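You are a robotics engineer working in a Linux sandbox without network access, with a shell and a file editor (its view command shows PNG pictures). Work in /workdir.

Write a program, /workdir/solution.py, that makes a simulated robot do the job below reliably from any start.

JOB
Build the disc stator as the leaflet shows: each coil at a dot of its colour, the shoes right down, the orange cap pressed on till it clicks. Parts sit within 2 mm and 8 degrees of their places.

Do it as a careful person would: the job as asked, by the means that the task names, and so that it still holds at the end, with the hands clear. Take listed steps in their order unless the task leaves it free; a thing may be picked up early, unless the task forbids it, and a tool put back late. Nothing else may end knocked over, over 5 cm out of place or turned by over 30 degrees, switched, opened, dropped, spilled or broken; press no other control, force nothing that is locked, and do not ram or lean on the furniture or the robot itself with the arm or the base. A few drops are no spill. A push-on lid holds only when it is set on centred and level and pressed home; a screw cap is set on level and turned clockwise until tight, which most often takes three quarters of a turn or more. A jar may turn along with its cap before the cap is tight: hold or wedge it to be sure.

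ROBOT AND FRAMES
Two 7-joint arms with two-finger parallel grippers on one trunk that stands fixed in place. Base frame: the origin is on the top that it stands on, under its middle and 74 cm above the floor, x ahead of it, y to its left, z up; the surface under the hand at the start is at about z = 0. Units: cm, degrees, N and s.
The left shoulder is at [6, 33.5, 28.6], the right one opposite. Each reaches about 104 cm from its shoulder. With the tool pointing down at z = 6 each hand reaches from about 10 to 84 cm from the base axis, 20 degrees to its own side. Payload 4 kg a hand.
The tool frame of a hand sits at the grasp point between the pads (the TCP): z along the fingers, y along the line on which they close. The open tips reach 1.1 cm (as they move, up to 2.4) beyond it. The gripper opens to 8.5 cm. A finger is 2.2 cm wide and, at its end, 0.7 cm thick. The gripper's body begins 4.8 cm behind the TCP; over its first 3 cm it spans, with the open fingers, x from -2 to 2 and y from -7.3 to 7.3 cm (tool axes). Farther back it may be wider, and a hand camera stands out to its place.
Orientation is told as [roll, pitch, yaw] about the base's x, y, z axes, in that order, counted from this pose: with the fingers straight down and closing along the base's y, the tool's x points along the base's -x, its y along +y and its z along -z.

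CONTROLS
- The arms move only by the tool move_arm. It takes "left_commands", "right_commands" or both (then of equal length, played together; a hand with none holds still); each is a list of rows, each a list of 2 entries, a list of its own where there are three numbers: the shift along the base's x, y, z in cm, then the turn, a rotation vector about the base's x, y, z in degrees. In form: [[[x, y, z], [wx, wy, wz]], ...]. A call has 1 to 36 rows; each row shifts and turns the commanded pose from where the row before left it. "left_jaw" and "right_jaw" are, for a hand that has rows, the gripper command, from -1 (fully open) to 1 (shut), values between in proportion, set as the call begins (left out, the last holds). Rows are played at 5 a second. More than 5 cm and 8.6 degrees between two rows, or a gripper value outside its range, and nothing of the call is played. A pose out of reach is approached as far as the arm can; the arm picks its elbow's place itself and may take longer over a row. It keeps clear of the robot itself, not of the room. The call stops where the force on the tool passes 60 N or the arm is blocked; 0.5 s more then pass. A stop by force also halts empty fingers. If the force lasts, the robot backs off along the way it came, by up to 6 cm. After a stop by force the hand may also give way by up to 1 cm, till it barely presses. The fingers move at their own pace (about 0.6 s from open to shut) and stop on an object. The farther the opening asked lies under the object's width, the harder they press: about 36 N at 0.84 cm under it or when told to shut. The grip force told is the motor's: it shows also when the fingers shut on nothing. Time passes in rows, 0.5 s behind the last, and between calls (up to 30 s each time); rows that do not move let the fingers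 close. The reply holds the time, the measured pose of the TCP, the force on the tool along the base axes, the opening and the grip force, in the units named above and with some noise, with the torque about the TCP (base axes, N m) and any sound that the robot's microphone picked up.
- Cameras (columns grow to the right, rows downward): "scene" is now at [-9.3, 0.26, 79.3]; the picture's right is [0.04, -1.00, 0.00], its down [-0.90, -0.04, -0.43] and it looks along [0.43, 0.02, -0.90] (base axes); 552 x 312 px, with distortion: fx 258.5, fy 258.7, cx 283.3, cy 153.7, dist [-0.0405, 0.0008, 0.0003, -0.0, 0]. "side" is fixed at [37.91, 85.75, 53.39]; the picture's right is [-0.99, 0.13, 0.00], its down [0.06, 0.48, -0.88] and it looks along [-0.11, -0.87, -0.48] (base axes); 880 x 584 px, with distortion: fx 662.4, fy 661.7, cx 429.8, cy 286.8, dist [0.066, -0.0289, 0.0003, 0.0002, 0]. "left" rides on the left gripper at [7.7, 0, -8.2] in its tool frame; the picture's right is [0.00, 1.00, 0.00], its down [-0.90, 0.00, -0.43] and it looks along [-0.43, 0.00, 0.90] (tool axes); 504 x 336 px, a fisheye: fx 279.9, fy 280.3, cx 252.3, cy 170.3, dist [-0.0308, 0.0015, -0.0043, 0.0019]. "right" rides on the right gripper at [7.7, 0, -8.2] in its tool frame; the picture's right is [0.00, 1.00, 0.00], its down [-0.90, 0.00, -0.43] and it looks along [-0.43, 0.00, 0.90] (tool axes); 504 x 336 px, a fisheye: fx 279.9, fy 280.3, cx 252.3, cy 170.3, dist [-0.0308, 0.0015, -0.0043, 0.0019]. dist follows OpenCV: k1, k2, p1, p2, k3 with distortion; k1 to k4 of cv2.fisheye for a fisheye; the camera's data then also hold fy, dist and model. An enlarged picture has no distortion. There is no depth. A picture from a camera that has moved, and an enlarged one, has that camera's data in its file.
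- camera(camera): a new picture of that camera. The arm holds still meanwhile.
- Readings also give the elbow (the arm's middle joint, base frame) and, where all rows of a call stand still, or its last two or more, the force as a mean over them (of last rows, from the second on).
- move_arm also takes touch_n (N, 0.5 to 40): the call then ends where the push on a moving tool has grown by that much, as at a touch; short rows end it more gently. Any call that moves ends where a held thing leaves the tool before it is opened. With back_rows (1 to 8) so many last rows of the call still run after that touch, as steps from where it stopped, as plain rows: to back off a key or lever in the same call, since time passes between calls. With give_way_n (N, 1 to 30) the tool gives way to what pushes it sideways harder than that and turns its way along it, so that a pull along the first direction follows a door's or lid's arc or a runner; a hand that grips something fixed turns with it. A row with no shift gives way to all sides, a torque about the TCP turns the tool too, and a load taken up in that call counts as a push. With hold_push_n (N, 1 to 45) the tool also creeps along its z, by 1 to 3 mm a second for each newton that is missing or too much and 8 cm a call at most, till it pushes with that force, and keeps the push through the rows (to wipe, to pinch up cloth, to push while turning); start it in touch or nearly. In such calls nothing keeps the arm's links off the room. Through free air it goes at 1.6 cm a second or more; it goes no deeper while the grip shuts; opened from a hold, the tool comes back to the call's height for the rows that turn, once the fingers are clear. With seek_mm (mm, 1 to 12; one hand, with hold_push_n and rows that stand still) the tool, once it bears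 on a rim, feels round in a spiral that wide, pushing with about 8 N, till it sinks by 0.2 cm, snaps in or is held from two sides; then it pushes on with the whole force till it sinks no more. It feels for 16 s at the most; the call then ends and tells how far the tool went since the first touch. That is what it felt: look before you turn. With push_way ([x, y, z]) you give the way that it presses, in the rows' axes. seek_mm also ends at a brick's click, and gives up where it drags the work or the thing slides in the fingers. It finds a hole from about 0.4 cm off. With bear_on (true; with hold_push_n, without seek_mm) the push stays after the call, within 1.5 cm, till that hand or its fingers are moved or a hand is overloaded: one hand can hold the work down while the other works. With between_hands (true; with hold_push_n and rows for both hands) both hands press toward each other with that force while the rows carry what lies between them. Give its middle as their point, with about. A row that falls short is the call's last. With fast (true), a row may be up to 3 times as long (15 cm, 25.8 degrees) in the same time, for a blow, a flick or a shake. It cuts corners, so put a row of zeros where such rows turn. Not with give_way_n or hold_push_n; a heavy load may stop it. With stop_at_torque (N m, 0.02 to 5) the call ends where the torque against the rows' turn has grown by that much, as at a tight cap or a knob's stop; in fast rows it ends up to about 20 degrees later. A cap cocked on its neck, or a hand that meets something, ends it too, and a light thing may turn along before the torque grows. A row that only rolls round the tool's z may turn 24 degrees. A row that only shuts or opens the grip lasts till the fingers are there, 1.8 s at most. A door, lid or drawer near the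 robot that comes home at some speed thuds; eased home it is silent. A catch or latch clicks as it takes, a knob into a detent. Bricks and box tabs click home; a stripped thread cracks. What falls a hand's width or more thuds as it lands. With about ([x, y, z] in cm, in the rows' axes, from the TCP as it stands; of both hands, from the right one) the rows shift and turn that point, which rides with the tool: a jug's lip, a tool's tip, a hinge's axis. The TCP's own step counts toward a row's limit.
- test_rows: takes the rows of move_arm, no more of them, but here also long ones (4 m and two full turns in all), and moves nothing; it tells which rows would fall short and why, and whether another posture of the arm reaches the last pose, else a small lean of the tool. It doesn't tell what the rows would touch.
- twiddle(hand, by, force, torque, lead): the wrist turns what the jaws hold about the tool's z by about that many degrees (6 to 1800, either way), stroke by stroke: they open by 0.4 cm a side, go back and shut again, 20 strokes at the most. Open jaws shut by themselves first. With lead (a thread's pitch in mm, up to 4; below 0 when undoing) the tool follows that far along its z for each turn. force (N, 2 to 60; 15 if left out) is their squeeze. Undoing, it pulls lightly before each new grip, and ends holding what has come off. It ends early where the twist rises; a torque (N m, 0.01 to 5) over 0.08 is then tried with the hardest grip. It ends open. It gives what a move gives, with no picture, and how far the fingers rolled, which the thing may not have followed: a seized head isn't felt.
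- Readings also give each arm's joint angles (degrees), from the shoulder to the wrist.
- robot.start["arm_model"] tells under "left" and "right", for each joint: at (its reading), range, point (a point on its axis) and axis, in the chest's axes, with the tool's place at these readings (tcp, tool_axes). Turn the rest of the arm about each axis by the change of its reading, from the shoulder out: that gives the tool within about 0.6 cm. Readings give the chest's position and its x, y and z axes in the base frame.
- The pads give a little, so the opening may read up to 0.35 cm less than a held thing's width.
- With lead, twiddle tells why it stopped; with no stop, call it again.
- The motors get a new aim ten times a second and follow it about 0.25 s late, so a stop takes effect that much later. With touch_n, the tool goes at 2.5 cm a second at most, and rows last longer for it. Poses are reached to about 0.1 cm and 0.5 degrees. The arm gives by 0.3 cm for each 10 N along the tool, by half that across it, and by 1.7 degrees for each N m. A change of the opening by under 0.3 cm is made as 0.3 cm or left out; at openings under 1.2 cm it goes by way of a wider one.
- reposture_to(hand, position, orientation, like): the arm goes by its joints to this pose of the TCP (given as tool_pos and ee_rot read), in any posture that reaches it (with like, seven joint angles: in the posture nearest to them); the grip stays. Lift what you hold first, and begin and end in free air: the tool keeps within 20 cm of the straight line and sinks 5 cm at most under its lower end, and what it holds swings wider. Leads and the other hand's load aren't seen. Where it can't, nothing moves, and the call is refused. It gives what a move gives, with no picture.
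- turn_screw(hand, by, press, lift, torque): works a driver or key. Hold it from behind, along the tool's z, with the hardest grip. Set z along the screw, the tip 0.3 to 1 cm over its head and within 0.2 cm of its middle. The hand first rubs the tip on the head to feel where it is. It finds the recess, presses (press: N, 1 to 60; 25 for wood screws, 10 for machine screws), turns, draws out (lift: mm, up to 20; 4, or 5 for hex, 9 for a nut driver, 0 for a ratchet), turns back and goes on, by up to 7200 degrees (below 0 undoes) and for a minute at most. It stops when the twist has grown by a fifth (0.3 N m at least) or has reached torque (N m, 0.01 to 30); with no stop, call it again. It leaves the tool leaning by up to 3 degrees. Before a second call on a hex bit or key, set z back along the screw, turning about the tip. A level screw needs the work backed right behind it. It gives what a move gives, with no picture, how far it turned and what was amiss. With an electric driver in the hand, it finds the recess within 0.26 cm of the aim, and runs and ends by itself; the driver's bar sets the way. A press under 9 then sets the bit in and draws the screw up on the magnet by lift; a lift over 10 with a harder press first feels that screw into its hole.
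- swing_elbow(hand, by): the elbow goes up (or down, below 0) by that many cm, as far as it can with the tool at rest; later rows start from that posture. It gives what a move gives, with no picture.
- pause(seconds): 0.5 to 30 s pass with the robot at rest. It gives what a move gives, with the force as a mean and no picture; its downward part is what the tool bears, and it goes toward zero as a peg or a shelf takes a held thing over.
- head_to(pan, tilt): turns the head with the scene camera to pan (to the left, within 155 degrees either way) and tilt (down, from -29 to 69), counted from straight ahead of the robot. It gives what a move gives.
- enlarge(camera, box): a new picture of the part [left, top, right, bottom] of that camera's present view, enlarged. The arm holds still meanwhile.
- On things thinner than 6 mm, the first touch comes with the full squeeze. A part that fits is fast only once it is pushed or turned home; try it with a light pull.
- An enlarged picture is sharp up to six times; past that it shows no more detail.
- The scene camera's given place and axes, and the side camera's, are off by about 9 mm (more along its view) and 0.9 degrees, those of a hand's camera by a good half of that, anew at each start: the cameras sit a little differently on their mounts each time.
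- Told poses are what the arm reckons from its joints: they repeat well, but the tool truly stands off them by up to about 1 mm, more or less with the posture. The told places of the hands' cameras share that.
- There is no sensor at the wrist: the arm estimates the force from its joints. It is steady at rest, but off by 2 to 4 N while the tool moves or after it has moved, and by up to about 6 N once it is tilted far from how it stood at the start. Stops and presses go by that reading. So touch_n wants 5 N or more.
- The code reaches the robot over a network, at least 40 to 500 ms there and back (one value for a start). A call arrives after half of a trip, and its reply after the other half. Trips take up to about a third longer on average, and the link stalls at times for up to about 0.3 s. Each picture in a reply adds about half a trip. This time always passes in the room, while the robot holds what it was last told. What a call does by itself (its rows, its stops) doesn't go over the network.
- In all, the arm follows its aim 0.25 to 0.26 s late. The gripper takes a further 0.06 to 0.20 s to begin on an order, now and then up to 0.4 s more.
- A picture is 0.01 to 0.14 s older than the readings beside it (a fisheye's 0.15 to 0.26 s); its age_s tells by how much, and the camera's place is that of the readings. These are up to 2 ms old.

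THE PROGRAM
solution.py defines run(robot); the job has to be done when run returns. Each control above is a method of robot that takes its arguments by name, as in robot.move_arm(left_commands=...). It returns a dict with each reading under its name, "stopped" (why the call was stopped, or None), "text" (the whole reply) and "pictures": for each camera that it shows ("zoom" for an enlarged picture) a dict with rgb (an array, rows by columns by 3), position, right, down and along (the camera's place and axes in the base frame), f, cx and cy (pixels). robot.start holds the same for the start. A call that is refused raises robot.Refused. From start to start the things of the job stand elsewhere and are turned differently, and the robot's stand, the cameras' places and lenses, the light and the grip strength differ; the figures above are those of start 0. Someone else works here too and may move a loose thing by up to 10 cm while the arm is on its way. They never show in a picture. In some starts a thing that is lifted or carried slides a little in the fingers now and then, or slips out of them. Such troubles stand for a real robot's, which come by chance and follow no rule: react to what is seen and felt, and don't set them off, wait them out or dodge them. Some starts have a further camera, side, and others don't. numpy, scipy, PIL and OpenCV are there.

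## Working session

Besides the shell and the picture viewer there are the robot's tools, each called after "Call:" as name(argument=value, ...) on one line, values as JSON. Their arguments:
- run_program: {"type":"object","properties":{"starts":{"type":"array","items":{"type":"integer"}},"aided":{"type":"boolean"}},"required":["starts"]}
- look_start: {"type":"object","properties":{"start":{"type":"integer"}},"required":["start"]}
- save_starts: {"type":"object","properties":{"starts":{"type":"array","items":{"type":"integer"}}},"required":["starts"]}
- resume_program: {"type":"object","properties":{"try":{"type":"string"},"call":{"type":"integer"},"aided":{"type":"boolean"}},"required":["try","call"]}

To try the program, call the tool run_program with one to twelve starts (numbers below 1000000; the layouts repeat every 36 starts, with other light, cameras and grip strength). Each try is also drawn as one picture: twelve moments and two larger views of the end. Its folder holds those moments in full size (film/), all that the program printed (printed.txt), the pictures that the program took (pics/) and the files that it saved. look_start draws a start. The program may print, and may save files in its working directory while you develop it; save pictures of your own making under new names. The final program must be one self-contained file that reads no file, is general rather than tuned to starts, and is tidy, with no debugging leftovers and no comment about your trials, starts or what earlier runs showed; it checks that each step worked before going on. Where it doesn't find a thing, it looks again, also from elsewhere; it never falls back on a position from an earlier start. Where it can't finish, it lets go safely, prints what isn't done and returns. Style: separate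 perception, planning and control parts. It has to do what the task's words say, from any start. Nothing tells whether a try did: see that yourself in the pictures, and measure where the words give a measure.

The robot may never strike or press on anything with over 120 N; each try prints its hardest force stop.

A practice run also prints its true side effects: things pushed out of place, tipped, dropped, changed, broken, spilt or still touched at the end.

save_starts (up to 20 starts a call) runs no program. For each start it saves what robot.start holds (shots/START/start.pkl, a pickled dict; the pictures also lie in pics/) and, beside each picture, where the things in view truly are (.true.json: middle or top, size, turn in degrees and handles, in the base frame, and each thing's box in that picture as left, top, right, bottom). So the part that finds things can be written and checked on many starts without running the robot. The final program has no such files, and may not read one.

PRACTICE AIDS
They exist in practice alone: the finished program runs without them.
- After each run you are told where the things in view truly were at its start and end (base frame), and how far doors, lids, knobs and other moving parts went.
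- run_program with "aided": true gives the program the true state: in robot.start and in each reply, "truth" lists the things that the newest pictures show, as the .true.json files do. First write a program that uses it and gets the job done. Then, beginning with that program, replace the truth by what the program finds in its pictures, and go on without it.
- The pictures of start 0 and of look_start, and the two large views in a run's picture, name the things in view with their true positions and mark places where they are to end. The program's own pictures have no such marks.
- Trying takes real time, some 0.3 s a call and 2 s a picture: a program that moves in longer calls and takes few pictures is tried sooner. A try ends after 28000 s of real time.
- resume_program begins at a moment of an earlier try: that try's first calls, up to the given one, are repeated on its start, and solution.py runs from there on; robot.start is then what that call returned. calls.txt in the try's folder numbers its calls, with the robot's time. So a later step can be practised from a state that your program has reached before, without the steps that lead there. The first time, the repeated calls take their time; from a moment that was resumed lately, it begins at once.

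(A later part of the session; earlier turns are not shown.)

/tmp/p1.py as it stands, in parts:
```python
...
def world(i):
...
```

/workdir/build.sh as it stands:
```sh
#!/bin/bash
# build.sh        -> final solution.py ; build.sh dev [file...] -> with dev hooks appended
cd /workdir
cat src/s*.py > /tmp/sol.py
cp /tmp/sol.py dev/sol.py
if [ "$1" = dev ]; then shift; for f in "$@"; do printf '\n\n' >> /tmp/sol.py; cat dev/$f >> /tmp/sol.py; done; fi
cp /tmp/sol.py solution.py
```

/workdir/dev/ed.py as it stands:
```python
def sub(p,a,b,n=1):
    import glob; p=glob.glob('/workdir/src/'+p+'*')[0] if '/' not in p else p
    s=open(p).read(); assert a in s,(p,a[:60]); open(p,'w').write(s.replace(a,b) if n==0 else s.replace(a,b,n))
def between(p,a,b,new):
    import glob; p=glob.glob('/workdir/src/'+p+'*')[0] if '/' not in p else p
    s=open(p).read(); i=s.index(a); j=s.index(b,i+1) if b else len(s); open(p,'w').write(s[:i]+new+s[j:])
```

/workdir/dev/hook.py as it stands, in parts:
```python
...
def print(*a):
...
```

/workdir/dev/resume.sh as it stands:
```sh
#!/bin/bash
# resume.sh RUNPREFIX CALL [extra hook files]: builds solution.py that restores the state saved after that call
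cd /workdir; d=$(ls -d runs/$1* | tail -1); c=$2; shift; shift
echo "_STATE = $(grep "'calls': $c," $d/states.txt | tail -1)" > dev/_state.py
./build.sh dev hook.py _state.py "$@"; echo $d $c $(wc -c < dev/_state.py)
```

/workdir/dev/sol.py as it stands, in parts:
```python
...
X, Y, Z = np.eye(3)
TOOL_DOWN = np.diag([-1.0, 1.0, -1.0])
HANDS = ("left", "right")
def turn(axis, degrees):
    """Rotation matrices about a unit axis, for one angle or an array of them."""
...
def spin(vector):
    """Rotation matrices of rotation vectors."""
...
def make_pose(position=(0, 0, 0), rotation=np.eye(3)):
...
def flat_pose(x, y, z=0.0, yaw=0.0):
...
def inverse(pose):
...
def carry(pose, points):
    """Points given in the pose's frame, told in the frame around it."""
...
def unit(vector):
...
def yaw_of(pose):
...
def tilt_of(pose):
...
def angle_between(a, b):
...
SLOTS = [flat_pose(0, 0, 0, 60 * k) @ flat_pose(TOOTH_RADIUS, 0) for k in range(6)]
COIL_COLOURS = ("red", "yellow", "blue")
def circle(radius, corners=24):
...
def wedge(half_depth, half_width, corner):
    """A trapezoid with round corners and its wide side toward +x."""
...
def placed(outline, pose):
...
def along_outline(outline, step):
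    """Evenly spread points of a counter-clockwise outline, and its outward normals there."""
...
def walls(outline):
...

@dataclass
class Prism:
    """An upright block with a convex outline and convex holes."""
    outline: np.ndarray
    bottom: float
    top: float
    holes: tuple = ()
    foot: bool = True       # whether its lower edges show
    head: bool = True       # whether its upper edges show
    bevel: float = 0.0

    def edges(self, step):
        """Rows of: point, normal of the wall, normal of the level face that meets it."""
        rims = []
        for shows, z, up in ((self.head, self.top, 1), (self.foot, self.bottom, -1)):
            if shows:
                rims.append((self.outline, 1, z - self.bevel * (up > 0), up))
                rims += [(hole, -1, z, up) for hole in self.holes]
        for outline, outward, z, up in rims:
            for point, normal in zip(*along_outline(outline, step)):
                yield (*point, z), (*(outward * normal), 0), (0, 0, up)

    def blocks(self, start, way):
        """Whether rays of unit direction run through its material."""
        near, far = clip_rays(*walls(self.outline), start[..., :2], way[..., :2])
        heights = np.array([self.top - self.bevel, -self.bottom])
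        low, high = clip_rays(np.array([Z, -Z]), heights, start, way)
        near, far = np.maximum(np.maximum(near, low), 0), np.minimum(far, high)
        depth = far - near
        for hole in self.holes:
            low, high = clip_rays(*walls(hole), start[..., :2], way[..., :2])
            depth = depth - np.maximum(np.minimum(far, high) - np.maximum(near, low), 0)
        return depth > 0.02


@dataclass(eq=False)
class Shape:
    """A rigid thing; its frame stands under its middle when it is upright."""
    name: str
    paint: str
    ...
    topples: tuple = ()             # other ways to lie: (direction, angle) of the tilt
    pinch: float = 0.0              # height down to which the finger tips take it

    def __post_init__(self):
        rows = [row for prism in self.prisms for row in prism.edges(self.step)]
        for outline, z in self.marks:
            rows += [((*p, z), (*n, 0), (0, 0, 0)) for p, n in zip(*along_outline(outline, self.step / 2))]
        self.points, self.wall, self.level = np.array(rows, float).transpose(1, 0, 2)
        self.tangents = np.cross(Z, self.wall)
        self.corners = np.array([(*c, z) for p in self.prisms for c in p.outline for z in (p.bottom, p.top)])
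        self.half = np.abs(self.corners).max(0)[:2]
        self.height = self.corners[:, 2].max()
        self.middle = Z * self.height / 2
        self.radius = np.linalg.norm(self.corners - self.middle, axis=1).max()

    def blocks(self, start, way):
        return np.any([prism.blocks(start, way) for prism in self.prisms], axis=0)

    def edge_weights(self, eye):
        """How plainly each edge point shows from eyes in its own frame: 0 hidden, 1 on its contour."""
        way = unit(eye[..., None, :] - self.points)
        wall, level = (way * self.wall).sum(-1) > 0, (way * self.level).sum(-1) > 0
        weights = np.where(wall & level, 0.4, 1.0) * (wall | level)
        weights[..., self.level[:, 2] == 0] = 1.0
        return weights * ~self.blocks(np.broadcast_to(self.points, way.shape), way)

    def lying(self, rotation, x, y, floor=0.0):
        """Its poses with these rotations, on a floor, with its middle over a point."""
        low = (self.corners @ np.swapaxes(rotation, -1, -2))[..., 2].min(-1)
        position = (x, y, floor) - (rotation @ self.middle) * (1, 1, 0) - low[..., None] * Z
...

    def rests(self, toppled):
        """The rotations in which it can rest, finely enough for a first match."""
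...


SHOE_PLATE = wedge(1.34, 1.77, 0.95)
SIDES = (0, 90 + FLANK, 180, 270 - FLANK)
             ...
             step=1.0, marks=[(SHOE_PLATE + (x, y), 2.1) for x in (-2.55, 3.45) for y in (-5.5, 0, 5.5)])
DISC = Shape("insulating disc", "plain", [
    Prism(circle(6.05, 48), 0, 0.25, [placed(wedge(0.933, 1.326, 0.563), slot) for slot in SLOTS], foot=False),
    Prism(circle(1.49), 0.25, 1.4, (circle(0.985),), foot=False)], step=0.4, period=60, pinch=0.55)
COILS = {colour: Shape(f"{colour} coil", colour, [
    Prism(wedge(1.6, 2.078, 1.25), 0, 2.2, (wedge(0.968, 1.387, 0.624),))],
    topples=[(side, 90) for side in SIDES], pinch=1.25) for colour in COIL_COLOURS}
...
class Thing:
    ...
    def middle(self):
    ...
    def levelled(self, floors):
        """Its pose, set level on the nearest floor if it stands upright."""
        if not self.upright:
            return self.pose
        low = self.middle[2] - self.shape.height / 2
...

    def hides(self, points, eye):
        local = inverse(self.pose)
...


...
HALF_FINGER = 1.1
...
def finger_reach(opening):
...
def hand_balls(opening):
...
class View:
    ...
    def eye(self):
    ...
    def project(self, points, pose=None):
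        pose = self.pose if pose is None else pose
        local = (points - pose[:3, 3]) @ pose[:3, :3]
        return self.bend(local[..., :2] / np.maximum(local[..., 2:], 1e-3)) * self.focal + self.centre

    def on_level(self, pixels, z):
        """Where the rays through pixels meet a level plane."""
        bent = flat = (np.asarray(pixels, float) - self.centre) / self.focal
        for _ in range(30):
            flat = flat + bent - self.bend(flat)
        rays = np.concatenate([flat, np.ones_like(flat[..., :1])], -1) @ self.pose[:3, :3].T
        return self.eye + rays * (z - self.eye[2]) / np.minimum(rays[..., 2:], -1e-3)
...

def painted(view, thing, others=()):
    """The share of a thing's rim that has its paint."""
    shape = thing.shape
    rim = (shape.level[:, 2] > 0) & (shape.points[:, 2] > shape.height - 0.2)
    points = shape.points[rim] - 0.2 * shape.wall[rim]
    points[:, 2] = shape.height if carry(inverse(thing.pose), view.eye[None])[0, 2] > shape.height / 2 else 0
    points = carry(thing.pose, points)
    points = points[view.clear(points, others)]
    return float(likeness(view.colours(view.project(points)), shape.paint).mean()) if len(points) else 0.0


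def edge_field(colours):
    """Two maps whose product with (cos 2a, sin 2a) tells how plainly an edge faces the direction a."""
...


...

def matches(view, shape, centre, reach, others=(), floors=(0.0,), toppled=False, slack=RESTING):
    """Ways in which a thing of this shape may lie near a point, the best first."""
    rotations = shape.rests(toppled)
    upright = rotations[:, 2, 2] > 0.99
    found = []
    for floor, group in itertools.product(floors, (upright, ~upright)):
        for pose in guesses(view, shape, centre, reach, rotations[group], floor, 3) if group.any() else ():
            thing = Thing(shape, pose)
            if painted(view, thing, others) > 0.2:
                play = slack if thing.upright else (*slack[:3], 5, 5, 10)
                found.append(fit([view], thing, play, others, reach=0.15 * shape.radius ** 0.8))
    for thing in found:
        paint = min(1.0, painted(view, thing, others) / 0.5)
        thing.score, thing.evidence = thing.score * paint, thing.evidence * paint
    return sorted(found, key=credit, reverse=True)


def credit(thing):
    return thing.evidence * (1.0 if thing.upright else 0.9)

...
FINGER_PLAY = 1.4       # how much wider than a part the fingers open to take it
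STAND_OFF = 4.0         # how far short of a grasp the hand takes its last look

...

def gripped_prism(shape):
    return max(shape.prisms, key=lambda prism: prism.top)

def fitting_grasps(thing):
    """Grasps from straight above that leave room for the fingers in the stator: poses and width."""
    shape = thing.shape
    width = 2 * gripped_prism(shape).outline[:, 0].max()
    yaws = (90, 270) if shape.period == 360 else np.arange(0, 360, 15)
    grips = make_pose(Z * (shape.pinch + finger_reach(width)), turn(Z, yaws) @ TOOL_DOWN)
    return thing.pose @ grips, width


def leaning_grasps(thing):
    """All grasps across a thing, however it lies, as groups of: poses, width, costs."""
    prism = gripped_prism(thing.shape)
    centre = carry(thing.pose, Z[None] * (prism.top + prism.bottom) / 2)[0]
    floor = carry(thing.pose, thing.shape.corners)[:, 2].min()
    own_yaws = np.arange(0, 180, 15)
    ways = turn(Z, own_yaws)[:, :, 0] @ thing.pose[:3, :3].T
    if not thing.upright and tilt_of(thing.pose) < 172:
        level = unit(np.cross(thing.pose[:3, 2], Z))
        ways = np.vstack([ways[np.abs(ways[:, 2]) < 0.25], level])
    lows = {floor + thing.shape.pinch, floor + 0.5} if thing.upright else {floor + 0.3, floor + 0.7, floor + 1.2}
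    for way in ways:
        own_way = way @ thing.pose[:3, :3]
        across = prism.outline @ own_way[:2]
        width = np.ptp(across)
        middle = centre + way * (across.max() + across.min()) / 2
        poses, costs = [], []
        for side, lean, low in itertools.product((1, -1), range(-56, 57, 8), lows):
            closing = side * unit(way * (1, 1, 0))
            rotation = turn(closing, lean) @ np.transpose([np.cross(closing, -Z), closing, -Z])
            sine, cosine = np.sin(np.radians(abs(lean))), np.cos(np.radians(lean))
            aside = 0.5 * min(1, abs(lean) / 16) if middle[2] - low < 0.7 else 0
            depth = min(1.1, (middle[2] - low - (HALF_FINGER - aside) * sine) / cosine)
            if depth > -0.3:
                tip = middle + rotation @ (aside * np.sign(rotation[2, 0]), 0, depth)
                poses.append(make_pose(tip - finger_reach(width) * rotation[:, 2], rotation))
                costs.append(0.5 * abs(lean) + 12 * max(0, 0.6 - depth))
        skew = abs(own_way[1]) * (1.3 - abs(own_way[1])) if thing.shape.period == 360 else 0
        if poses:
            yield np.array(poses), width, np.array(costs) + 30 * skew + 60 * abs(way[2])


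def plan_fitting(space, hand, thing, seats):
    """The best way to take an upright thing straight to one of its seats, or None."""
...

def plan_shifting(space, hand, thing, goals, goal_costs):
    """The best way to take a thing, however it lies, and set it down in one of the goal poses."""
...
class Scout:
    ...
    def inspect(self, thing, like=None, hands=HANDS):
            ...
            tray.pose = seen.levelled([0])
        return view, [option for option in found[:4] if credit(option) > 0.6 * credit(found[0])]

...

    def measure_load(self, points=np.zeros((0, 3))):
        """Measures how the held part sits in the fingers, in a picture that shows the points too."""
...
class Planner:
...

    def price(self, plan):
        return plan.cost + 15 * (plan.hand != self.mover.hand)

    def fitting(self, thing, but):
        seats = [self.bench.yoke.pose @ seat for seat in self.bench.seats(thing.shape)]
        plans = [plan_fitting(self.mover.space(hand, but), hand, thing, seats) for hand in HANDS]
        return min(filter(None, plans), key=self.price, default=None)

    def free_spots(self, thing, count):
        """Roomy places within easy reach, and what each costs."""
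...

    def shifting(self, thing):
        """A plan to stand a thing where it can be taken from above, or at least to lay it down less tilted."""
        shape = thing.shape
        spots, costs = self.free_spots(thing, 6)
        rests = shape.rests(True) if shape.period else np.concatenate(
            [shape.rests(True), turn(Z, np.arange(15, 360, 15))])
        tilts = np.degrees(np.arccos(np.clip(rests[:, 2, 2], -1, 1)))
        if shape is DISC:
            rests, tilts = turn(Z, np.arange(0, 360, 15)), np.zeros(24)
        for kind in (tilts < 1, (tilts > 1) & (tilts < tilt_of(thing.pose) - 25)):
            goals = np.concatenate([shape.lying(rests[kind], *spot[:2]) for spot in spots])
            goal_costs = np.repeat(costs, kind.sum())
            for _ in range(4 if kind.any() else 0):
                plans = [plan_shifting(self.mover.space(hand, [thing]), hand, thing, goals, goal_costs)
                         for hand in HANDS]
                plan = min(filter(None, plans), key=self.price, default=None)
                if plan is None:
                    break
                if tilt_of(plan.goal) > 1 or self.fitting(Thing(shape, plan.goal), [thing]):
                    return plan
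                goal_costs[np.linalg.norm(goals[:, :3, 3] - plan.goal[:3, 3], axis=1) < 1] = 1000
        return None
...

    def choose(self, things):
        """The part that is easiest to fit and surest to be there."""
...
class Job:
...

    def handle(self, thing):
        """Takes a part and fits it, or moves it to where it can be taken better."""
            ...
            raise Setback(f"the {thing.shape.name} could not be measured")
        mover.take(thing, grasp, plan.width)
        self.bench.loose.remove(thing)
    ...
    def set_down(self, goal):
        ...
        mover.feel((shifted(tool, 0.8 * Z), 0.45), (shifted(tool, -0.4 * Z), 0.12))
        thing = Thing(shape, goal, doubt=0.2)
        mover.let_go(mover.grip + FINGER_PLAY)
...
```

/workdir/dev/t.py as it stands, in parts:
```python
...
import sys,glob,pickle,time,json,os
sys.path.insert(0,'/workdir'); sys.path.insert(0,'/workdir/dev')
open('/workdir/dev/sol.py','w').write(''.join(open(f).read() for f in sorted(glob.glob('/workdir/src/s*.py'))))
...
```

View /tmp/a.png

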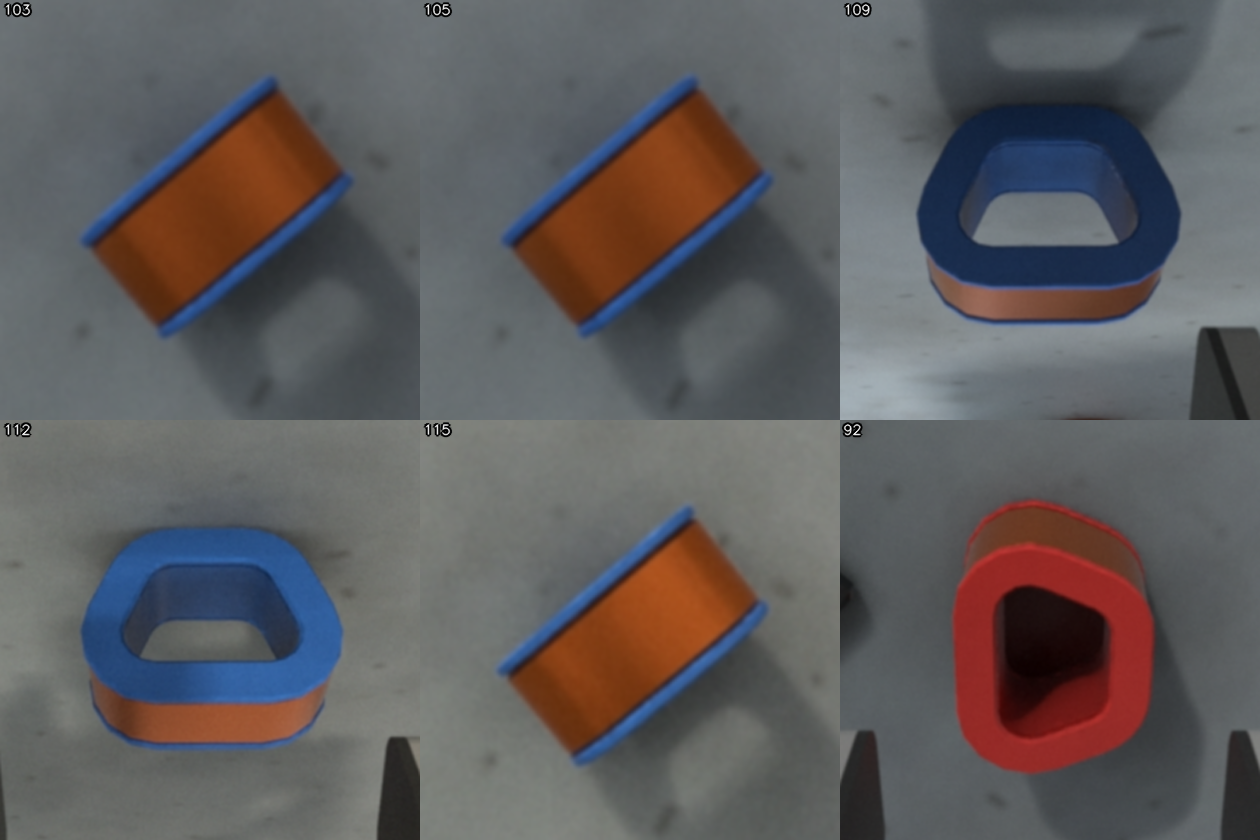

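```bash
cd /workdir && cat > /tmp/e.py <<'E'
import sys; sys.path.insert(0,'/workdir/dev')
from ed import *
between('s1','@dataclass\nclass Prism','    def blocks(self, start, way):\n        """Whether','''@dataclass
class Prism:
    """An upright block with a convex outline and convex holes."""
    outline: np.ndarray
    bottom: float
    top: float
    holes: tuple = ()
    foot: bool = True       # whether its lower edges show
    head: bool = True       # whether its upper edges show
    sides: bool = False     # whether the contours of its wall show
    bevel: float = 0.0

    def rims(self):
        """Its level edges that show: outline, whether their wall faces outward, height, way of their face."""
        for shows, z, up in ((self.head, self.top, 1), (self.foot, self.bottom, -1)):
            if shows:
                yield self.outline, 1, z - self.bevel * (up > 0), up
                yield from ((hole, -1, z, up) for hole in self.holes)

    def edges(self, step):
        """Rows of: point, direction, the normals of its two faces, how plain it is when both show."""
        for outline, outward, z, up in self.rims():
            for point, (x, y) in zip(*along_outline(outline, step)):
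                yield *point, z, -y, x, 0, outward * x, outward * y, 0, 0, 0, up, 0.4
        normals = walls(self.outline)[0]
        for z in np.arange(self.bottom + step, self.top - step / 2, step) if self.sides else ():
            for corner, after, before in zip(self.outline, normals, np.roll(normals, 1, 0)):
                yield *corner, z, 0, 0, 1, *after, 0, *before, 0, 0.0

    def skin(self):
        """Points on its faces, near their edges, with the normals there."""
        points, normals = along_outline(self.outline, 0.5)
        for point, normal in zip(points, normals):
            for z, up in [(self.top, 1)] * self.head + [(self.bottom, -1)] * self.foot:
                yield *(point - 0.2 * normal), z, 0, 0, up
            if self.head or self.foot:
                yield *point, (self.top + self.bottom) / 2, *(0.3 * normal), 0

''')
between('s1','    pinch: float = 0.0','    def lying','''    pinch: float = 0.0              # height down to which the finger tips take it
    reversible: bool = False        # whether it is the same upside down

    def __post_init__(self):
        rows = [row for prism in self.prisms for row in prism.edges(self.step)]
        for outline, z in self.marks:
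            rows += [(*p, z, -y, x, 0, *Z, *Z, 1) for p, (x, y) in zip(*along_outline(outline, self.step / 2))]
        self.points, self.tangents, *self.faces, self.crease = np.split(np.array(rows, float), [3, 6, 9, 12], 1)
        self.skin, self.skin_normals = np.split(np.array([row for p in self.prisms for row in p.skin()]), 2, 1)
        self.corners = np.array([(*c, z) for p in self.prisms for c in p.outline for z in (p.bottom, p.top)])
        self.half = np.abs(self.corners).max(0)[:2]
        self.height = self.corners[:, 2].max()
        self.middle = Z * self.height / 2
        self.radius = np.linalg.norm(self.corners - self.middle, axis=1).max()

    def blocks(self, start, way):
        return np.any([prism.blocks(start, way) for prism in self.prisms], axis=0)

    def edge_weights(self, eye):
        """How plainly each edge point shows from eyes in its own frame: 0 hidden, 1 on its contour."""
        way = unit(eye[..., None, :] - self.points)
        one, other = ((way * normals).sum(-1) > 0 for normals in self.faces)
        weights = np.where(one & other, self.crease[:, 0], 1.0) * (one | other)
        facing = np.nonzero(weights)
        weights[facing] *= ~self.blocks(self.points[facing[-1]], way[facing])
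        return weights

''')
between('s1','    def rests(self','SHOE_PLATE =','''    def rests(self):
        """For each way in which it can rest, the upright first: its rotations, finely enough for a first match."""
        rests = [turn(Z, np.arange(0, max(self.period, 1), min(12.0, 36.0 / self.radius)))]
        for direction, angle in self.topples:
            yaws = np.arange(0, 360 if self.period or angle < 180 else 1, 12.0)
            rests.append(turn(Z, yaws) @ turn(turn(Z, direction) @ Y, angle))
        return rests


''')
between('s1','COILS = {','PARTS =','''FLANGE, BORE = wedge(1.62, 2.08, 1.25), (wedge(0.968, 1.387, 0.624),)
COILS = {colour: Shape(f"{colour} coil", colour, [
    Prism(FLANGE, 2.0, 2.2, BORE, foot=False), Prism(FLANGE, 0, 0.2, BORE, head=False),
    Prism(wedge(1.52, 1.97, 1.15), 0.2, 2.0, BORE, foot=False, head=False, sides=True)],
    topples=[(side, 90) for side in SIDES[:3]], pinch=1.25, reversible=True) for colour in COIL_COLOURS}
SHOE = Shape("pole shoe", "plain", [
    Prism(SHOE_PLATE, 1.2, 1.8, sides=True, bevel=0.07), Prism(wedge(0.46, 0.8, 0.15), 0, 1.2, head=False, sides=True)],
    topples=[(side, 52) for side in SIDES] + [(0, 180)], pinch=1.32)
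RING = Shape("connection ring", "green", [
    Prism(circle(1.41), 0.25, 1.3, (circle(1.0),), foot=False, sides=True), Prism(circle(2.4), 0, 0.25, (circle(1.0),))],
    period=0, topples=[(0, 180)], pinch=0.6)
CAP = Shape("lock cap", "orange", [
    Prism(circle(1.43), 0, 1.2, (circle(0.97),), head=False, sides=True),
    Prism(circle(1.43), 1.2, 1.5, foot=False, bevel=0.08)], step=0.2, period=0, topples=[(0, 90), (0, 180)], pinch=0.6)
''')
between('s2','def painted','def edge_field','''def painted(view, thing, others=()):
    """The share of a thing's faces that has its paint."""
    shape = thing.shape
    points, normals = carry(thing.pose, shape.skin), shape.skin_normals @ thing.pose[:3, :3].T
    weights = np.maximum((unit(view.eye - points) * normals).sum(1), 0) * view.clear(points, [thing, *others])
    return float(likeness(view.colours(view.project(points)), shape.paint) @ weights / (weights.sum() + 0.01))


''')
between('s3','def matches','def credit','''def matches(view, shape, centre, reach, others=(), floors=(0.0,), toppled=False, slack=RESTING):
    """Ways in which a thing of this shape may lie near a point, the best first."""
    found = []
    for floor, (kind, rotations) in itertools.product(floors, enumerate(shape.rests()[:None if toppled else 1])):
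        for pose in guesses(view, shape, centre, reach, rotations, floor, 2 if kind else 3):
            thing = Thing(shape, pose)
            if painted(view, thing, others) > 0.15:
                play = (*slack[:3], 4, 4, 10) if kind else slack
                found.append(fit([view], thing, play, others, reach=0.15 * shape.radius ** 0.8))
    for thing in found:
        paint = min(1.0, painted(view, thing, others) / 0.5)
        thing.score, thing.evidence = thing.score * paint, thing.evidence * paint
    return sorted(found, key=credit, reverse=True)


''')
between('s7','        return view, [option','    def measure_load','''        return view, [option for option in found[:8] if credit(option) > 0.4 * credit(found[0])]

    def confirm(self, thing, first, options):
        """Settles a part's pose with a second view."""
        bench, shape = self.bench, thing.shape
        view = self.body.hand_view(self.mover.hand, thing.middle[None], shape.radius + 3)

        def best_of(things):
            return max((fit([first, view], option, LOOSE, bench.stator(), reach=0.4) for option in things), key=credit)

        best = best_of(options)
        if best.score < 0.6:
            floors = bench.floors(shape, thing.middle)
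            best = best_of([best, *matches(view, shape, thing.middle, 2, bench.stator(), floors, True)[:6]])
        if best.score < 0.35:
            raise Setback(f"the {shape.name} does not lie as it seemed to")
        thing.pose, thing.score = best.levelled(bench.floors(shape, best.middle)), best.score

''')
E
python /tmp/e.py && cat > /tmp/r1.py <<'E'
import sys; sys.path.insert(0,'/workdir/dev')
from t import *
lg=Log('011'); S=COILS['blue']; c=np.array([23.3,-22.8,1.6])
ims=[]; M={}
for i in (103,105,109,112,115):
    v=lg.view(i); t0=time.time(); f=matches(v,S,c+(.7,.5,0),2.5,toppled=True); M[i]=f
    print(i,'%.1fs'%(time.time()-t0),[(round(float(t.score),2),round(float(t.evidence),1),t.middle.round(1).tolist(),(t.pose[2,:3]).round(1).tolist()) for t in f[:4]])
    ims.append(label(overlay(v,f[:1],crop=(c,3.6),size=400),str(i)))
for j in (109,112):
    print([ (round(float(t.score),2),round(float(t.evidence),1),t.middle.round(1).tolist()) for t in [fit([lg.view(103),lg.view(j)],o,LOOSE,reach=.4) for o in M[103][:6]]])
v=lg.view(92); f=matches(v,COILS['red'],np.array([18.3,-9,1.1]),2.5,toppled=True); print([tell(t) for t in f[:2]]); ims.append(overlay(v,f[:1],crop=True))
mosaic(ims,'/tmp/a.png',3)
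E
python /tmp/r1.py
```

```text
103 0.4s [(0.82, 6.3, [23.2, -22.9, 1.6], [1.0, -0.0, 0.0]), (0.77, 6.2, [23.2, -23.0, 1.7], [-1.0, 0.0, 0.0]), (0.44, 3.4, [23.8, -21.4, 1.6], [-1.0, 0.0, 0.0]), (0.08, 0.7, [23.2, -22.5, 1.9], [0.4, -0.9, 0.0])]
105 0.4s [(0.86, 6.6, [23.2, -22.8, 1.6], [1.0, -0.0, 0.0]), (0.79, 6.4, [23.2, -23.0, 1.7], [-1.0, -0.0, 0.0]), (0.07, 0.6, [23.2, -22.5, 1.9], [0.4, -0.9, 0.0]), (0.0, 0.0, [23.0, -23.1, 1.9], [0.4, -0.9, 0.0])]
109 1.0s [(0.82, 8.1, [23.2, -22.9, 1.7], [1.0, -0.0, 0.0]), (0.52, 5.1, [23.2, -23.2, 1.7], [-1.0, 0.0, 0.0]), (0.49, 4.8, [23.4, -22.6, 1.7], [-1.0, -0.0, 0.0]), (0.35, 3.4, [24.2, -23.1, 1.1], [-0.0, 0.0, 1.0])]
112 0.8s [(0.82, 8.0, [23.2, -22.7, 1.7], [1.0, 0.0, 0.0]), (0.48, 4.7, [23.2, -22.4, 1.7], [-1.0, 0.0, -0.0]), (0.43, 4.3, [23.0, -22.8, 1.6], [-1.0, -0.1, 0.0]), (0.36, 3.5, [21.2, -22.1, 1.1], [-0.0, -0.0, 1.0])]
115 0.4s [(0.74, 5.9, [23.2, -22.5, 1.6], [-1.0, 0.0, 0.0]), (0.59, 4.5, [23.1, -22.7, 1.6], [1.0, -0.0, -0.1]), (0.42, 4.1, [23.0, -23.2, 1.6], [1.0, -0.0, 0.0]), (0.43, 3.4, [23.8, -21.4, 1.6], [-1.0, 0.0, 0.0])]
[(0.82, 14.8, [23.2, -22.9, 1.7]), (0.42, 9.6, [23.1, -23.1, 1.7]), (0.08, 4.3, [23.8, -21.6, 1.7]), (0.34, 7.5, [23.2, -22.5, 2.0]), (0.35, 6.8, [23.0, -23.4, 1.7]), (0.15, 5.2, [23.0, -23.1, 2.0])]
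[(0.4, 10.6, [23.1, -22.7, 1.7]), (0.41, 8.1, [23.0, -23.0, 1.7]), (0.1, 4.3, [23.8, -21.4, 1.7]), (0.25, 6.2, [23.2, -22.5, 1.9]), (0.31, 5.7, [22.9, -23.3, 1.7]), (0.19, 5.5, [23.0, -23.0, 1.9])]
['red coil [18.25, -9.0, 0.11] yaw 45.0 tilt 0.6 s 0.83', 'red coil [18.69, -8.49, 0.01] yaw -135.5 tilt 0.3 s 0.33']
```

View /tmp/a.png

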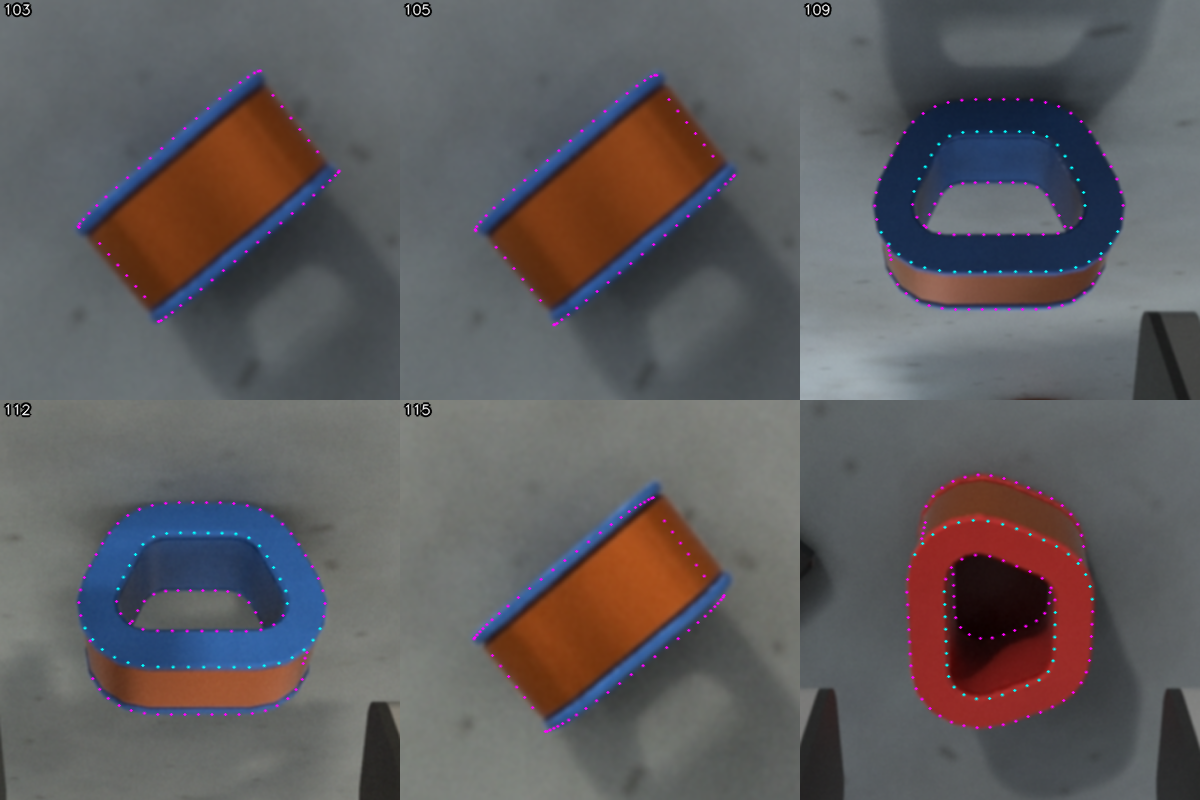

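```bash
cd /workdir && cat > /tmp/e.py <<'E'
import sys; sys.path.insert(0,'/workdir/dev')
from ed import *
between('s4','def gripped_prism','def plan_fitting','''def fitting_grasps(thing):
    """Grasps from straight above that leave room for the fingers in the stator: poses and width."""
    shape = thing.shape
    width = 2 * shape.grip.outline[:, 0].max()
    yaws = (90, 270) if shape.period == 360 else np.arange(0, 360, 15)
    grips = make_pose(Z * (shape.pinch + finger_reach(width)), turn(Z, yaws) @ TOOL_DOWN)
    return thing.pose @ grips, width


def leaning_grasps(thing):
    """All grasps across a thing, however it lies, as groups of: poses, width, costs."""
    shape, prism = thing.shape, thing.shape.grip
    centre = carry(thing.pose, Z[None] * (prism.top + prism.bottom) / 2)[0]
    floor = carry(thing.pose, shape.corners)[:, 2].min()
    ways = turn(Z, np.arange(0, 180, 15))[:, :, 0] @ thing.pose[:3, :3].T
    if 8 < tilt_of(thing.pose) < 172:
        ways = np.vstack([ways[np.abs(ways[:, 2]) < 0.25], unit(np.cross(thing.pose[:3, 2], Z))])
    lows = {floor + shape.pinch, floor + 0.5} if thing.upright else {floor + 0.25, floor + 0.7, floor + 1.2}
    for way in ways:
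        own_way = way @ thing.pose[:3, :3]
        across = prism.outline @ own_way[:2]
        width = np.ptp(across)
        middle = centre + way * (across.max() + across.min()) / 2
        poses, costs = [], []
        for side, lean, low in itertools.product((1, -1), range(-STEEPEST, STEEPEST + 1, 7), lows):
            closing = side * unit(way * (1, 1, 0))
            rotation = turn(closing, lean) @ np.transpose([np.cross(closing, -Z), closing, -Z])
            sine, cosine = np.sin(np.radians(abs(lean))), np.cos(np.radians(lean))
            aside = 0.5 * min(1, abs(lean) / 16) if middle[2] - low < 0.7 else 0
            depth = min(1.1, (middle[2] - low - (HALF_FINGER - aside) * sine) / cosine)
            if depth > -0.3:
                tip = middle + rotation @ (aside * np.sign(rotation[2, 0]), 0, depth)
                poses.append(make_pose(tip - finger_reach(width) * rotation[:, 2], rotation))
                costs.append(0.4 * abs(lean) + 12 * max(0, 0.6 - depth))
        skew = abs(own_way[1]) * (1.3 - abs(own_way[1])) if shape.period == 360 else 0
        if poses:
            yield np.array(poses), width, np.array(costs) + 30 * skew + 60 * abs(way[2])


''')
between('s4','def plan_shifting','# ====','''def righted(thing, grasp):
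    """The most upright rotation in which a grasp can set a thing down, and the tool's lean then."""
    back = -grasp[:3, 2] @ thing.pose[:3, :3]
    rotation = turn(X, 180) if thing.shape.reversible and back[2] < 0 else np.eye(3)
    back = rotation @ back
    lean = np.degrees(np.arccos(np.clip(back[2], -1, 1)))
    if lean > STEEPEST + 1:
        return spin(unit(np.cross(back, Z)) * (lean - STEEPEST)) @ rotation, STEEPEST, lean - STEEPEST
    return rotation, lean, 0.0


def plan_shifting(space, hand, thing, spots, spot_costs):
    """The best way to take a thing, however it lies, and set it down on one of the spots, upright if possible."""
    options = []
    for grasps, width, costs in leaning_grasps(thing):
        costs = costs + space.costs(grasps, hand_balls(width + FINGER_PLAY), back=STAND_OFF)
        for cost, grasp in zip(costs[costs < np.inf], grasps[costs < np.inf]):
            rotation, lean, tilt = righted(thing, grasp)
            options.append((cost + 0.3 * lean + (40 + 2 * tilt) * (tilt > 0), grasp, width, rotation))
    best, yaws = None, turn(Z, np.arange(0, 360, 20))
    for cost, grasp, width, rotation in sorted(options, key=lambda option: option[0])[:150]:
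        if best and best.cost <= cost + spot_costs.min() + 1:
            break
        goals = np.concatenate([thing.shape.lying(yaws @ rotation, *spot[:2]) for spot in spots])
        setting = goals @ inverse(thing.pose) @ grasp
        costs = cost + np.repeat(spot_costs, len(yaws))
        costs += space.costs(setting, hand_balls(width + FINGER_PLAY), least=0.1, back=STAND_OFF)
        costs += 0.02 * np.abs(space.linkage.solve(setting)[0] - space.linkage.solve(grasp[None])[0])[:, 6]
        if costs.min() < (best.cost if best else np.inf):
            best = Plan(hand, grasp, width, goals[costs.argmin()], costs.min(), False)
    return best


''')
sub('s4','STAND_OFF = 4.0 ','STEEPEST = 56           # the farthest that the tool leans\nSTAND_OFF = 4.0 ')
sub('s4','''"""The most upright rotation in which a grasp can set a thing down, and the tool's lean then."""''','''"""The most upright rotation in which a grasp can set a thing down; the tool's lean and its tilt then."""''')
sub('s1','''    reversible: bool = False ''','''    grip: Prism = None              # where they take it, if not by its first prism
    reversible: bool = False ''')
sub('s1','''        self.half = np.abs(self.corners)''','''        self.grip = self.grip or self.prisms[0]
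        self.half = np.abs(self.corners)''')
sub('s1','pinch=1.25, reversible=True) for colour in COIL_COLOURS}','pinch=1.25, grip=Prism(FLANGE, 0, 2.2), reversible=True)\n    for colour in COIL_COLOURS}')
between('s1','DISC = Shape','FLANGE, BORE','''DISC = Shape("insulating disc", "plain", [
    Prism(circle(1.49), 0.25, 1.4, (circle(0.985),), foot=False),
    Prism(circle(6.05, 48), 0, 0.25, [placed(wedge(0.933, 1.326, 0.563), slot) for slot in SLOTS], foot=False)],
    step=0.4, period=60, pinch=0.55)
''')
sub('s1','''foot=False, bevel=0.08)], step=0.2, period=0, topples=[(0, 90), (0, 180)], pinch=0.6)''','''foot=False, bevel=0.08)],
    step=0.2, period=0, topples=[(0, 90), (0, 180)], pinch=0.6, grip=Prism(circle(1.43), 0, 1.5))''')
between('s1','''        if not self.upright:
            return self.pose''','    def hides','''        pose = self.pose
        if self.shape.reversible and tilt_of(pose) > 90:
            pose = pose @ make_pose(2 * self.shape.middle, turn(X, 180))
        if tilt_of(pose) > 8:
            return pose
        low = self.middle[2] - self.shape.height / 2
        floor = min(floors, key=lambda z: abs(z - low))
        return flat_pose(*self.middle[:2], floor if abs(floor - low) < 0.35 else low, yaw_of(pose))

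''')
between('s8','    def price(self','    def free_spots','''    def price(self, plan):
        return plan.cost + 15 * (plan.hand != self.mover.hand) + 50 * (not plan.seats)

    def fitting(self, thing, but):
        seats = [self.bench.yoke.pose @ seat for seat in self.bench.seats(thing.shape)]
        plans = [plan_fitting(self.mover.space(hand, but), hand, thing, seats) for hand in HANDS]
        return min(filter(None, plans), key=self.price, default=None)

''')
between('s8','    def shifting','    def choose','''    def shifting(self, thing):
        """A plan to stand a thing where it can be taken from above, or at least to lay it down less tilted."""
        spots, costs = self.free_spots(thing, 8)
        for _ in range(4):
            plans = [plan_shifting(self.mover.space(hand, [thing]), hand, thing, spots, costs) for hand in HANDS]
            plan = min(filter(None, plans), key=self.price, default=None)
            if plan is None:
                break
            standing = Thing(thing.shape, Thing(thing.shape, plan.goal).levelled([0]))
            if not standing.upright or self.fitting(standing, [thing]):
                return plan
            costs[np.linalg.norm((spots - standing.middle)[:, :2], axis=1) < 1] += 100
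        return plan

    def plan(self, thing):
        plans = [self.fitting(thing, [thing])]
        if not plans[0] or self.price(plans[0]) > 65:
            plans.append(self.shifting(thing))
        return min(filter(None, plans), key=self.price, default=None)

''')
between('s8','    def handle(self','        mover.take(thing','''    def approach(self, thing):
        """Measures a part from two places and ends with the fingers short of it: the plan, and the grasp."""
        mover, scout = self.mover, self.scout
        plan, looked = self.planner.plan(thing), None
        for _ in range(5):
            if plan:
                scout.use(plan.hand)
            if looked != (mover.hand or ""):
                view, options = scout.inspect(thing, plan and plan.grasp, [plan.hand] if plan else HANDS)
                plan, looked = self.planner.plan(thing), mover.hand
                continue
            if plan is None:
                raise Setback(f"no way was found to take the {thing.shape.name}")
            grip = inverse(thing.pose) @ plan.grasp
            mover.travel(plan.grasp @ flat_pose(0, 0, -STAND_OFF), plan.width + FINGER_PLAY)
            scout.confirm(thing, view, options)
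            grasp = thing.pose @ grip
            if np.linalg.norm((grasp - plan.grasp)[:3, 3]) < 0.7 and angle_between(grasp, plan.grasp) < 9:
                return plan, grasp
            plan = self.planner.plan(thing)
        raise Setback(f"the {thing.shape.name} could not be measured")

    def handle(self, thing):
        """Takes a part and fits it, or moves it to where it can be taken better."""
        mover = self.mover
        thing.setbacks += 1
        plan, grasp = self.approach(thing)
''')
sub('s8','thing = Thing(shape, goal, doubt=0.2)','thing = Thing(shape, Thing(shape, goal).levelled([0]), doubt=0.2)')
E
python /tmp/e.py && cat > /tmp/r1.py <<'E'
import sys; sys.path.insert(0,'/workdir/dev')
from t import *
from p1 import world
job=world(0); b=job.bench; job.mover.hand='left'
for S in (COILS['blue'],SHOE,RING,CAP):
    for R in S.rests()[1:]:
        th=Thing(S,S.lying(R[len(R)//3],23.3,-22.8)); b.loose.append(th); t0=time.time(); p=job.planner.plan(th); b.loose.remove(th)
        print(S.name,round(tilt_of(th.pose)),p and (p.hand,round(p.cost),'lean %.0f w %.2f'%(180-tilt_of(p.grasp),p.width),p.goal[:3,3].round(1),'tilt %.0f lean %.0f'%(tilt_of(p.goal),180-tilt_of(p.goal@inverse(th.pose)@p.grasp))),'%.1fs'%(time.time()-t0))
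E
python /tmp/r1.py
```

```text
103 0.3s [(0.82, 6.3, [23.2, -22.9, 1.6], [1.0, -0.0, 0.0]), (0.77, 6.2, [23.2, -23.0, 1.7], [-1.0, 0.0, 0.0]), (0.44, 3.4, [23.8, -21.4, 1.6], [-1.0, 0.0, 0.0]), (0.08, 0.7, [23.2, -22.5, 1.9], [0.4, -0.9, 0.0])]
105 0.3s [(0.86, 6.6, [23.2, -22.8, 1.6], [1.0, -0.0, 0.0]), (0.79, 6.4, [23.2, -23.0, 1.7], [-1.0, -0.0, 0.0]), (0.07, 0.6, [23.2, -22.5, 1.9], [0.4, -0.9, 0.0]), (0.0, 0.0, [23.0, -23.1, 1.9], [0.4, -0.9, 0.0])]
109 0.7s [(0.82, 8.1, [23.2, -22.9, 1.7], [1.0, -0.0, 0.0]), (0.52, 5.1, [23.2, -23.2, 1.7], [-1.0, 0.0, 0.0]), (0.49, 4.8, [23.4, -22.6, 1.7], [-1.0, -0.0, 0.0]), (0.35, 3.4, [24.2, -23.1, 1.1], [-0.0, 0.0, 1.0])]
112 0.6s [(0.82, 8.0, [23.2, -22.7, 1.7], [1.0, 0.0, 0.0]), (0.48, 4.7, [23.2, -22.4, 1.7], [-1.0, 0.0, -0.0]), (0.43, 4.3, [23.0, -22.8, 1.6], [-1.0, -0.1, 0.0]), (0.36, 3.5, [21.2, -22.1, 1.1], [-0.0, -0.0, 1.0])]
115 0.3s [(0.74, 5.9, [23.2, -22.5, 1.6], [-1.0, 0.0, 0.0]), (0.59, 4.5, [23.1, -22.7, 1.6], [1.0, -0.0, -0.1]), (0.42, 4.1, [23.0, -23.2, 1.6], [1.0, -0.0, 0.0]), (0.43, 3.4, [23.8, -21.4, 1.6], [-1.0, 0.0, 0.0])]
[(0.82, 14.8, [23.2, -22.9, 1.7]), (0.42, 9.6, [23.1, -23.1, 1.7]), (0.08, 4.3, [23.8, -21.6, 1.7]), (0.34, 7.5, [23.2, -22.5, 2.0]), (0.35, 6.8, [23.0, -23.4, 1.7]), (0.15, 5.2, [23.0, -23.1, 2.0])]
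[(0.4, 10.6, [23.1, -22.7, 1.7]), (0.41, 8.1, [23.0, -23.0, 1.7]), (0.1, 4.3, [23.8, -21.4, 1.7]), (0.25, 6.2, [23.2, -22.5, 1.9]), (0.31, 5.7, [22.9, -23.3, 1.7]), (0.19, 5.5, [23.0, -23.0, 1.9])]
['red coil [18.25, -9.0, 0.11] yaw 45.0 tilt 0.6 s 0.83', 'red coil [18.69, -8.49, 0.01] yaw -135.5 tilt 0.3 s 0.33']Traceback (most recent call last):
  File "/tmp/e.py", line 43, in <module>
    between('s4','def plan_shifting','# ====','''def righted(thing, grasp):
    ~~~~~~~^^^^^^^^^^^^^^^^^^^^^^^^^^^^^^^^^^^^^^^^^^^^^^^^^^^^^^^^^^^^^^^^
        """The most upright rotation in which a grasp can set a thing down, and the tool's lean then."""
        ^^^^^^^^^^^^^^^^^^^^^^^^^^^^^^^^^^^^^^^^^^^^^^^^^^^^^^^^^^^^^^^^^^^^^^^^^^^^^^^^^^^^^^^^^^^^^^^^
    ...<30 lines>...
    
    
    ''')
    ^^^^
  File "/workdir/dev/ed.py", line 6, in between
    s=open(p).read(); i=s.index(a); j=s.index(b,i+1) if b else len(s); open(p,'w').write(s[:i]+new+s[j:])
                                      ~~~~~~~^^^^^^^
ValueError: substring not found
```

```bash
cd /workdir && python - <<'E'
s=open('/tmp/e.py').read()
i=s.index("between('s4','def gripped_prism'"); j=s.index("between('s4','def plan_shifting'")
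s=s[:i]+s[j:].replace("'def plan_shifting','# ===='","'def plan_shifting',None")
open('/tmp/e.py','w').write(s)
E
python /tmp/e.py; cat > /tmp/r1.py <<'E'
import sys; sys.path.insert(0,'/workdir/dev')
from t import *
from p1 import world
job=world(0); b=job.bench; job.mover.hand='left'
for S in (COILS['blue'],SHOE,RING,CAP):
    for R in S.rests()[1:]:
        th=Thing(S,S.lying(R[len(R)//3],23.3,-22.8)); b.loose.append(th); t0=time.time(); p=job.planner.plan(th); b.loose.remove(th)
        print(S.name,round(tilt_of(th.pose)),p and (p.hand,round(p.cost),'lean %.0f w %.2f'%(180-tilt_of(p.grasp),p.width),p.goal[:3,3].round(1),'tilt %.0f lean %.0f'%(tilt_of(p.goal),180-tilt_of(p.goal@inverse(th.pose)@p.grasp))),'%.1fs'%(time.time()-t0))
E
python /tmp/r1.py; git init -q . 2>/dev/null; printf 'runs\nshots\npics\nstart0\n__pycache__\n' > .gitignore; git add -A >/dev/null 2>&1; git -c user.name=a -c user.email=a@b commit -qm wip 2>&1 | tail -1
```

```text
blue coil 90 ('left', 49, 'lean 42 w 4.25', array([ 30., -16.,   0.]), 'tilt 0 lean 48') 0.8s
blue coil 90 ('left', 48, 'lean 56 w 3.75', array([ 30. , -16. ,   2.2]), 'tilt 180 lean 34') 0.8s
blue coil 90 ('left', 49, 'lean 42 w 4.25', array([ 30. , -16. ,   2.2]), 'tilt 180 lean 48') 0.8s
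pole shoe 52 ('left', 27, 'lean 7 w 3.71', array([ 30., -16.,   0.]), 'tilt 0 lean 45') 0.5s
pole shoe 52 ('left', 30, 'lean 0 w 3.21', array([ 30., -16.,   0.]), 'tilt 0 lean 52') 1.1s
pole shoe 52 ('left', 29, 'lean 0 w 3.71', array([ 30., -16.,   0.]), 'tilt 0 lean 52') 0.6s
pole shoe 52 ('left', 30, 'lean 7 w 3.21', array([ 30., -16.,   0.]), 'tilt 0 lean 45') 0.5s
pole shoe 180 ('left', 276, 'lean 28 w 2.68', array([ 30.8, -15.6,   2. ]), 'tilt 96 lean 56') 0.5s
connection ring 180 ('left', 241, 'lean 49 w 2.82', array([ 29.4, -16. ,   2.3]), 'tilt 75 lean 56') 0.9s
lock cap 90 ('left', 53, 'lean 49 w 2.86', array([ 30., -16.,   0.]), 'tilt 0 lean 41') 0.6s
lock cap 180 ('left', 237, 'lean 49 w 2.86', array([ 29.3, -16. ,   1.4]), 'tilt 75 lean 56') 1.0s
bash: line 82: git: command not found
```

```bash
cd /workdir && mkdir -p bak && cp -r src bak/src_a && dev/resume.sh 011 130
```

```text
runs/011_start0 130 7521
```

Call:
resume_program(try="runs/011_start0", call=130, aided=true)

```text
start 0: the program ran to its end; ended at 953 s after 241 calls; force stops 0; side effects: none; picture: runs/012_start0/film.png
truly, at the start (base frame, cm): insulating disc middle [40.0, 18.5, 0.7], turned -73.0 degrees; red coil middle [12.6, -6.0, 1.1], turned 61.0 degrees; pole shoe middle [30.6, 35.0, 1.3], turned 0.0 degrees; yellow coil middle [29.8, -26.8, 1.1], turned 172.0 degrees; pole shoe middle [30.6, 29.5, 1.3], turned 0.0 degrees; blue coil middle [13.6, -26.5, 1.1], turned -112.0 degrees; pole shoe middle [30.6, 24.0, 1.3], turned 0.0 degrees; red coil middle [39.2, -27.4, 1.1], turned -29.0 degrees; pole shoe middle [15.7, 40.3, 0.9], turned -122.0 degrees; yellow coil middle [17.9, -39.6, 1.1], turned -53.0 degrees; pole shoe middle [24.6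, 29.5, 1.3], turned 0.0 degrees; blue coil middle [40.2, -16.6, 1.1], turned 161.0 degrees; pole shoe middle [24.6, 24.0, 1.3], turned 0.0 degrees; connection ring middle [42.9, 0.4, 0.7], turned -12.0 degrees; lock cap middle [50.4, -30.0, 0.8], turned -129.0 degrees; leaflet middle [59.3, 5.1, 13.3], turned -91.0 degrees
truly, at the end (base frame, cm): insulating disc middle [29.2, 2.0, 2.1], turned -90.0 degrees; red coil middle [29.3, -2.2, 2.8], turned -90.0 degrees; pole shoe middle [42.9, 14.8, 0.9], turned 137.0 degrees; yellow coil middle [32.9, -0.1, 2.8], turned -29.0 degrees; pole shoe middle [32.9, 4.2, 3.7], turned 31.0 degrees; blue coil middle [32.9, 4.1, 2.8], turned 29.0 degrees; pole shoe middle [29.2, 6.2, 3.7], turned 91.0 degrees; red coil middle [29.2, 6.2, 2.8], turned 90.0 degrees; pole shoe middle [15.7, 40.3, 0.9], turned -122.0 degrees; yellow coil middle [25.6, 4.1, 2.8], turned 151.0 degrees; pole shoe middle [32.9, 0.0, 3.7], turned -29.0 degrees; blue coil middle [25.6, -0.1, 2.8], turned -150.0 degrees; pole shoe middle [29.2, -2.2, 3.7], turned -90.0 degrees; connection ring middle [42.9, 0.4, 0.7], turned -12.0 degrees; lock cap middle [50.4, -30.0, 0.8], turned -129.0 degrees
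441 Setback: the yellow coil slipped out of the fingers.
472 Setback: the yellow coil slipped out of the fingers.
731 Setback: the pole shoe slipped out of the fingers.
748 Setback: the pole shoe is not where it was.
815 Setback: the pole shoe does not lie as it seemed to.
825 Setback: the pole shoe does not lie as it seemed to.
832 Setback: the pole shoe is not where it was.
837 Setback: the pole shoe is not where it was.
848 Setback: the pole shoe does not lie as it seemed to.
855 Setback: the pole shoe is not where it was.
861 Setback: the pole shoe is not where it was.
871 Setback: the pole shoe does not lie as it seemed to.
881 Setback: the pole shoe does not lie as it seemed to.
905 Setback: the pole shoe slipped out of the fingers.
935 Setback: the pole shoe does not lie as it seemed to.
943 Setback: no way was found to take the pole shoe.
943 Not done: too many setbacks in a row
```

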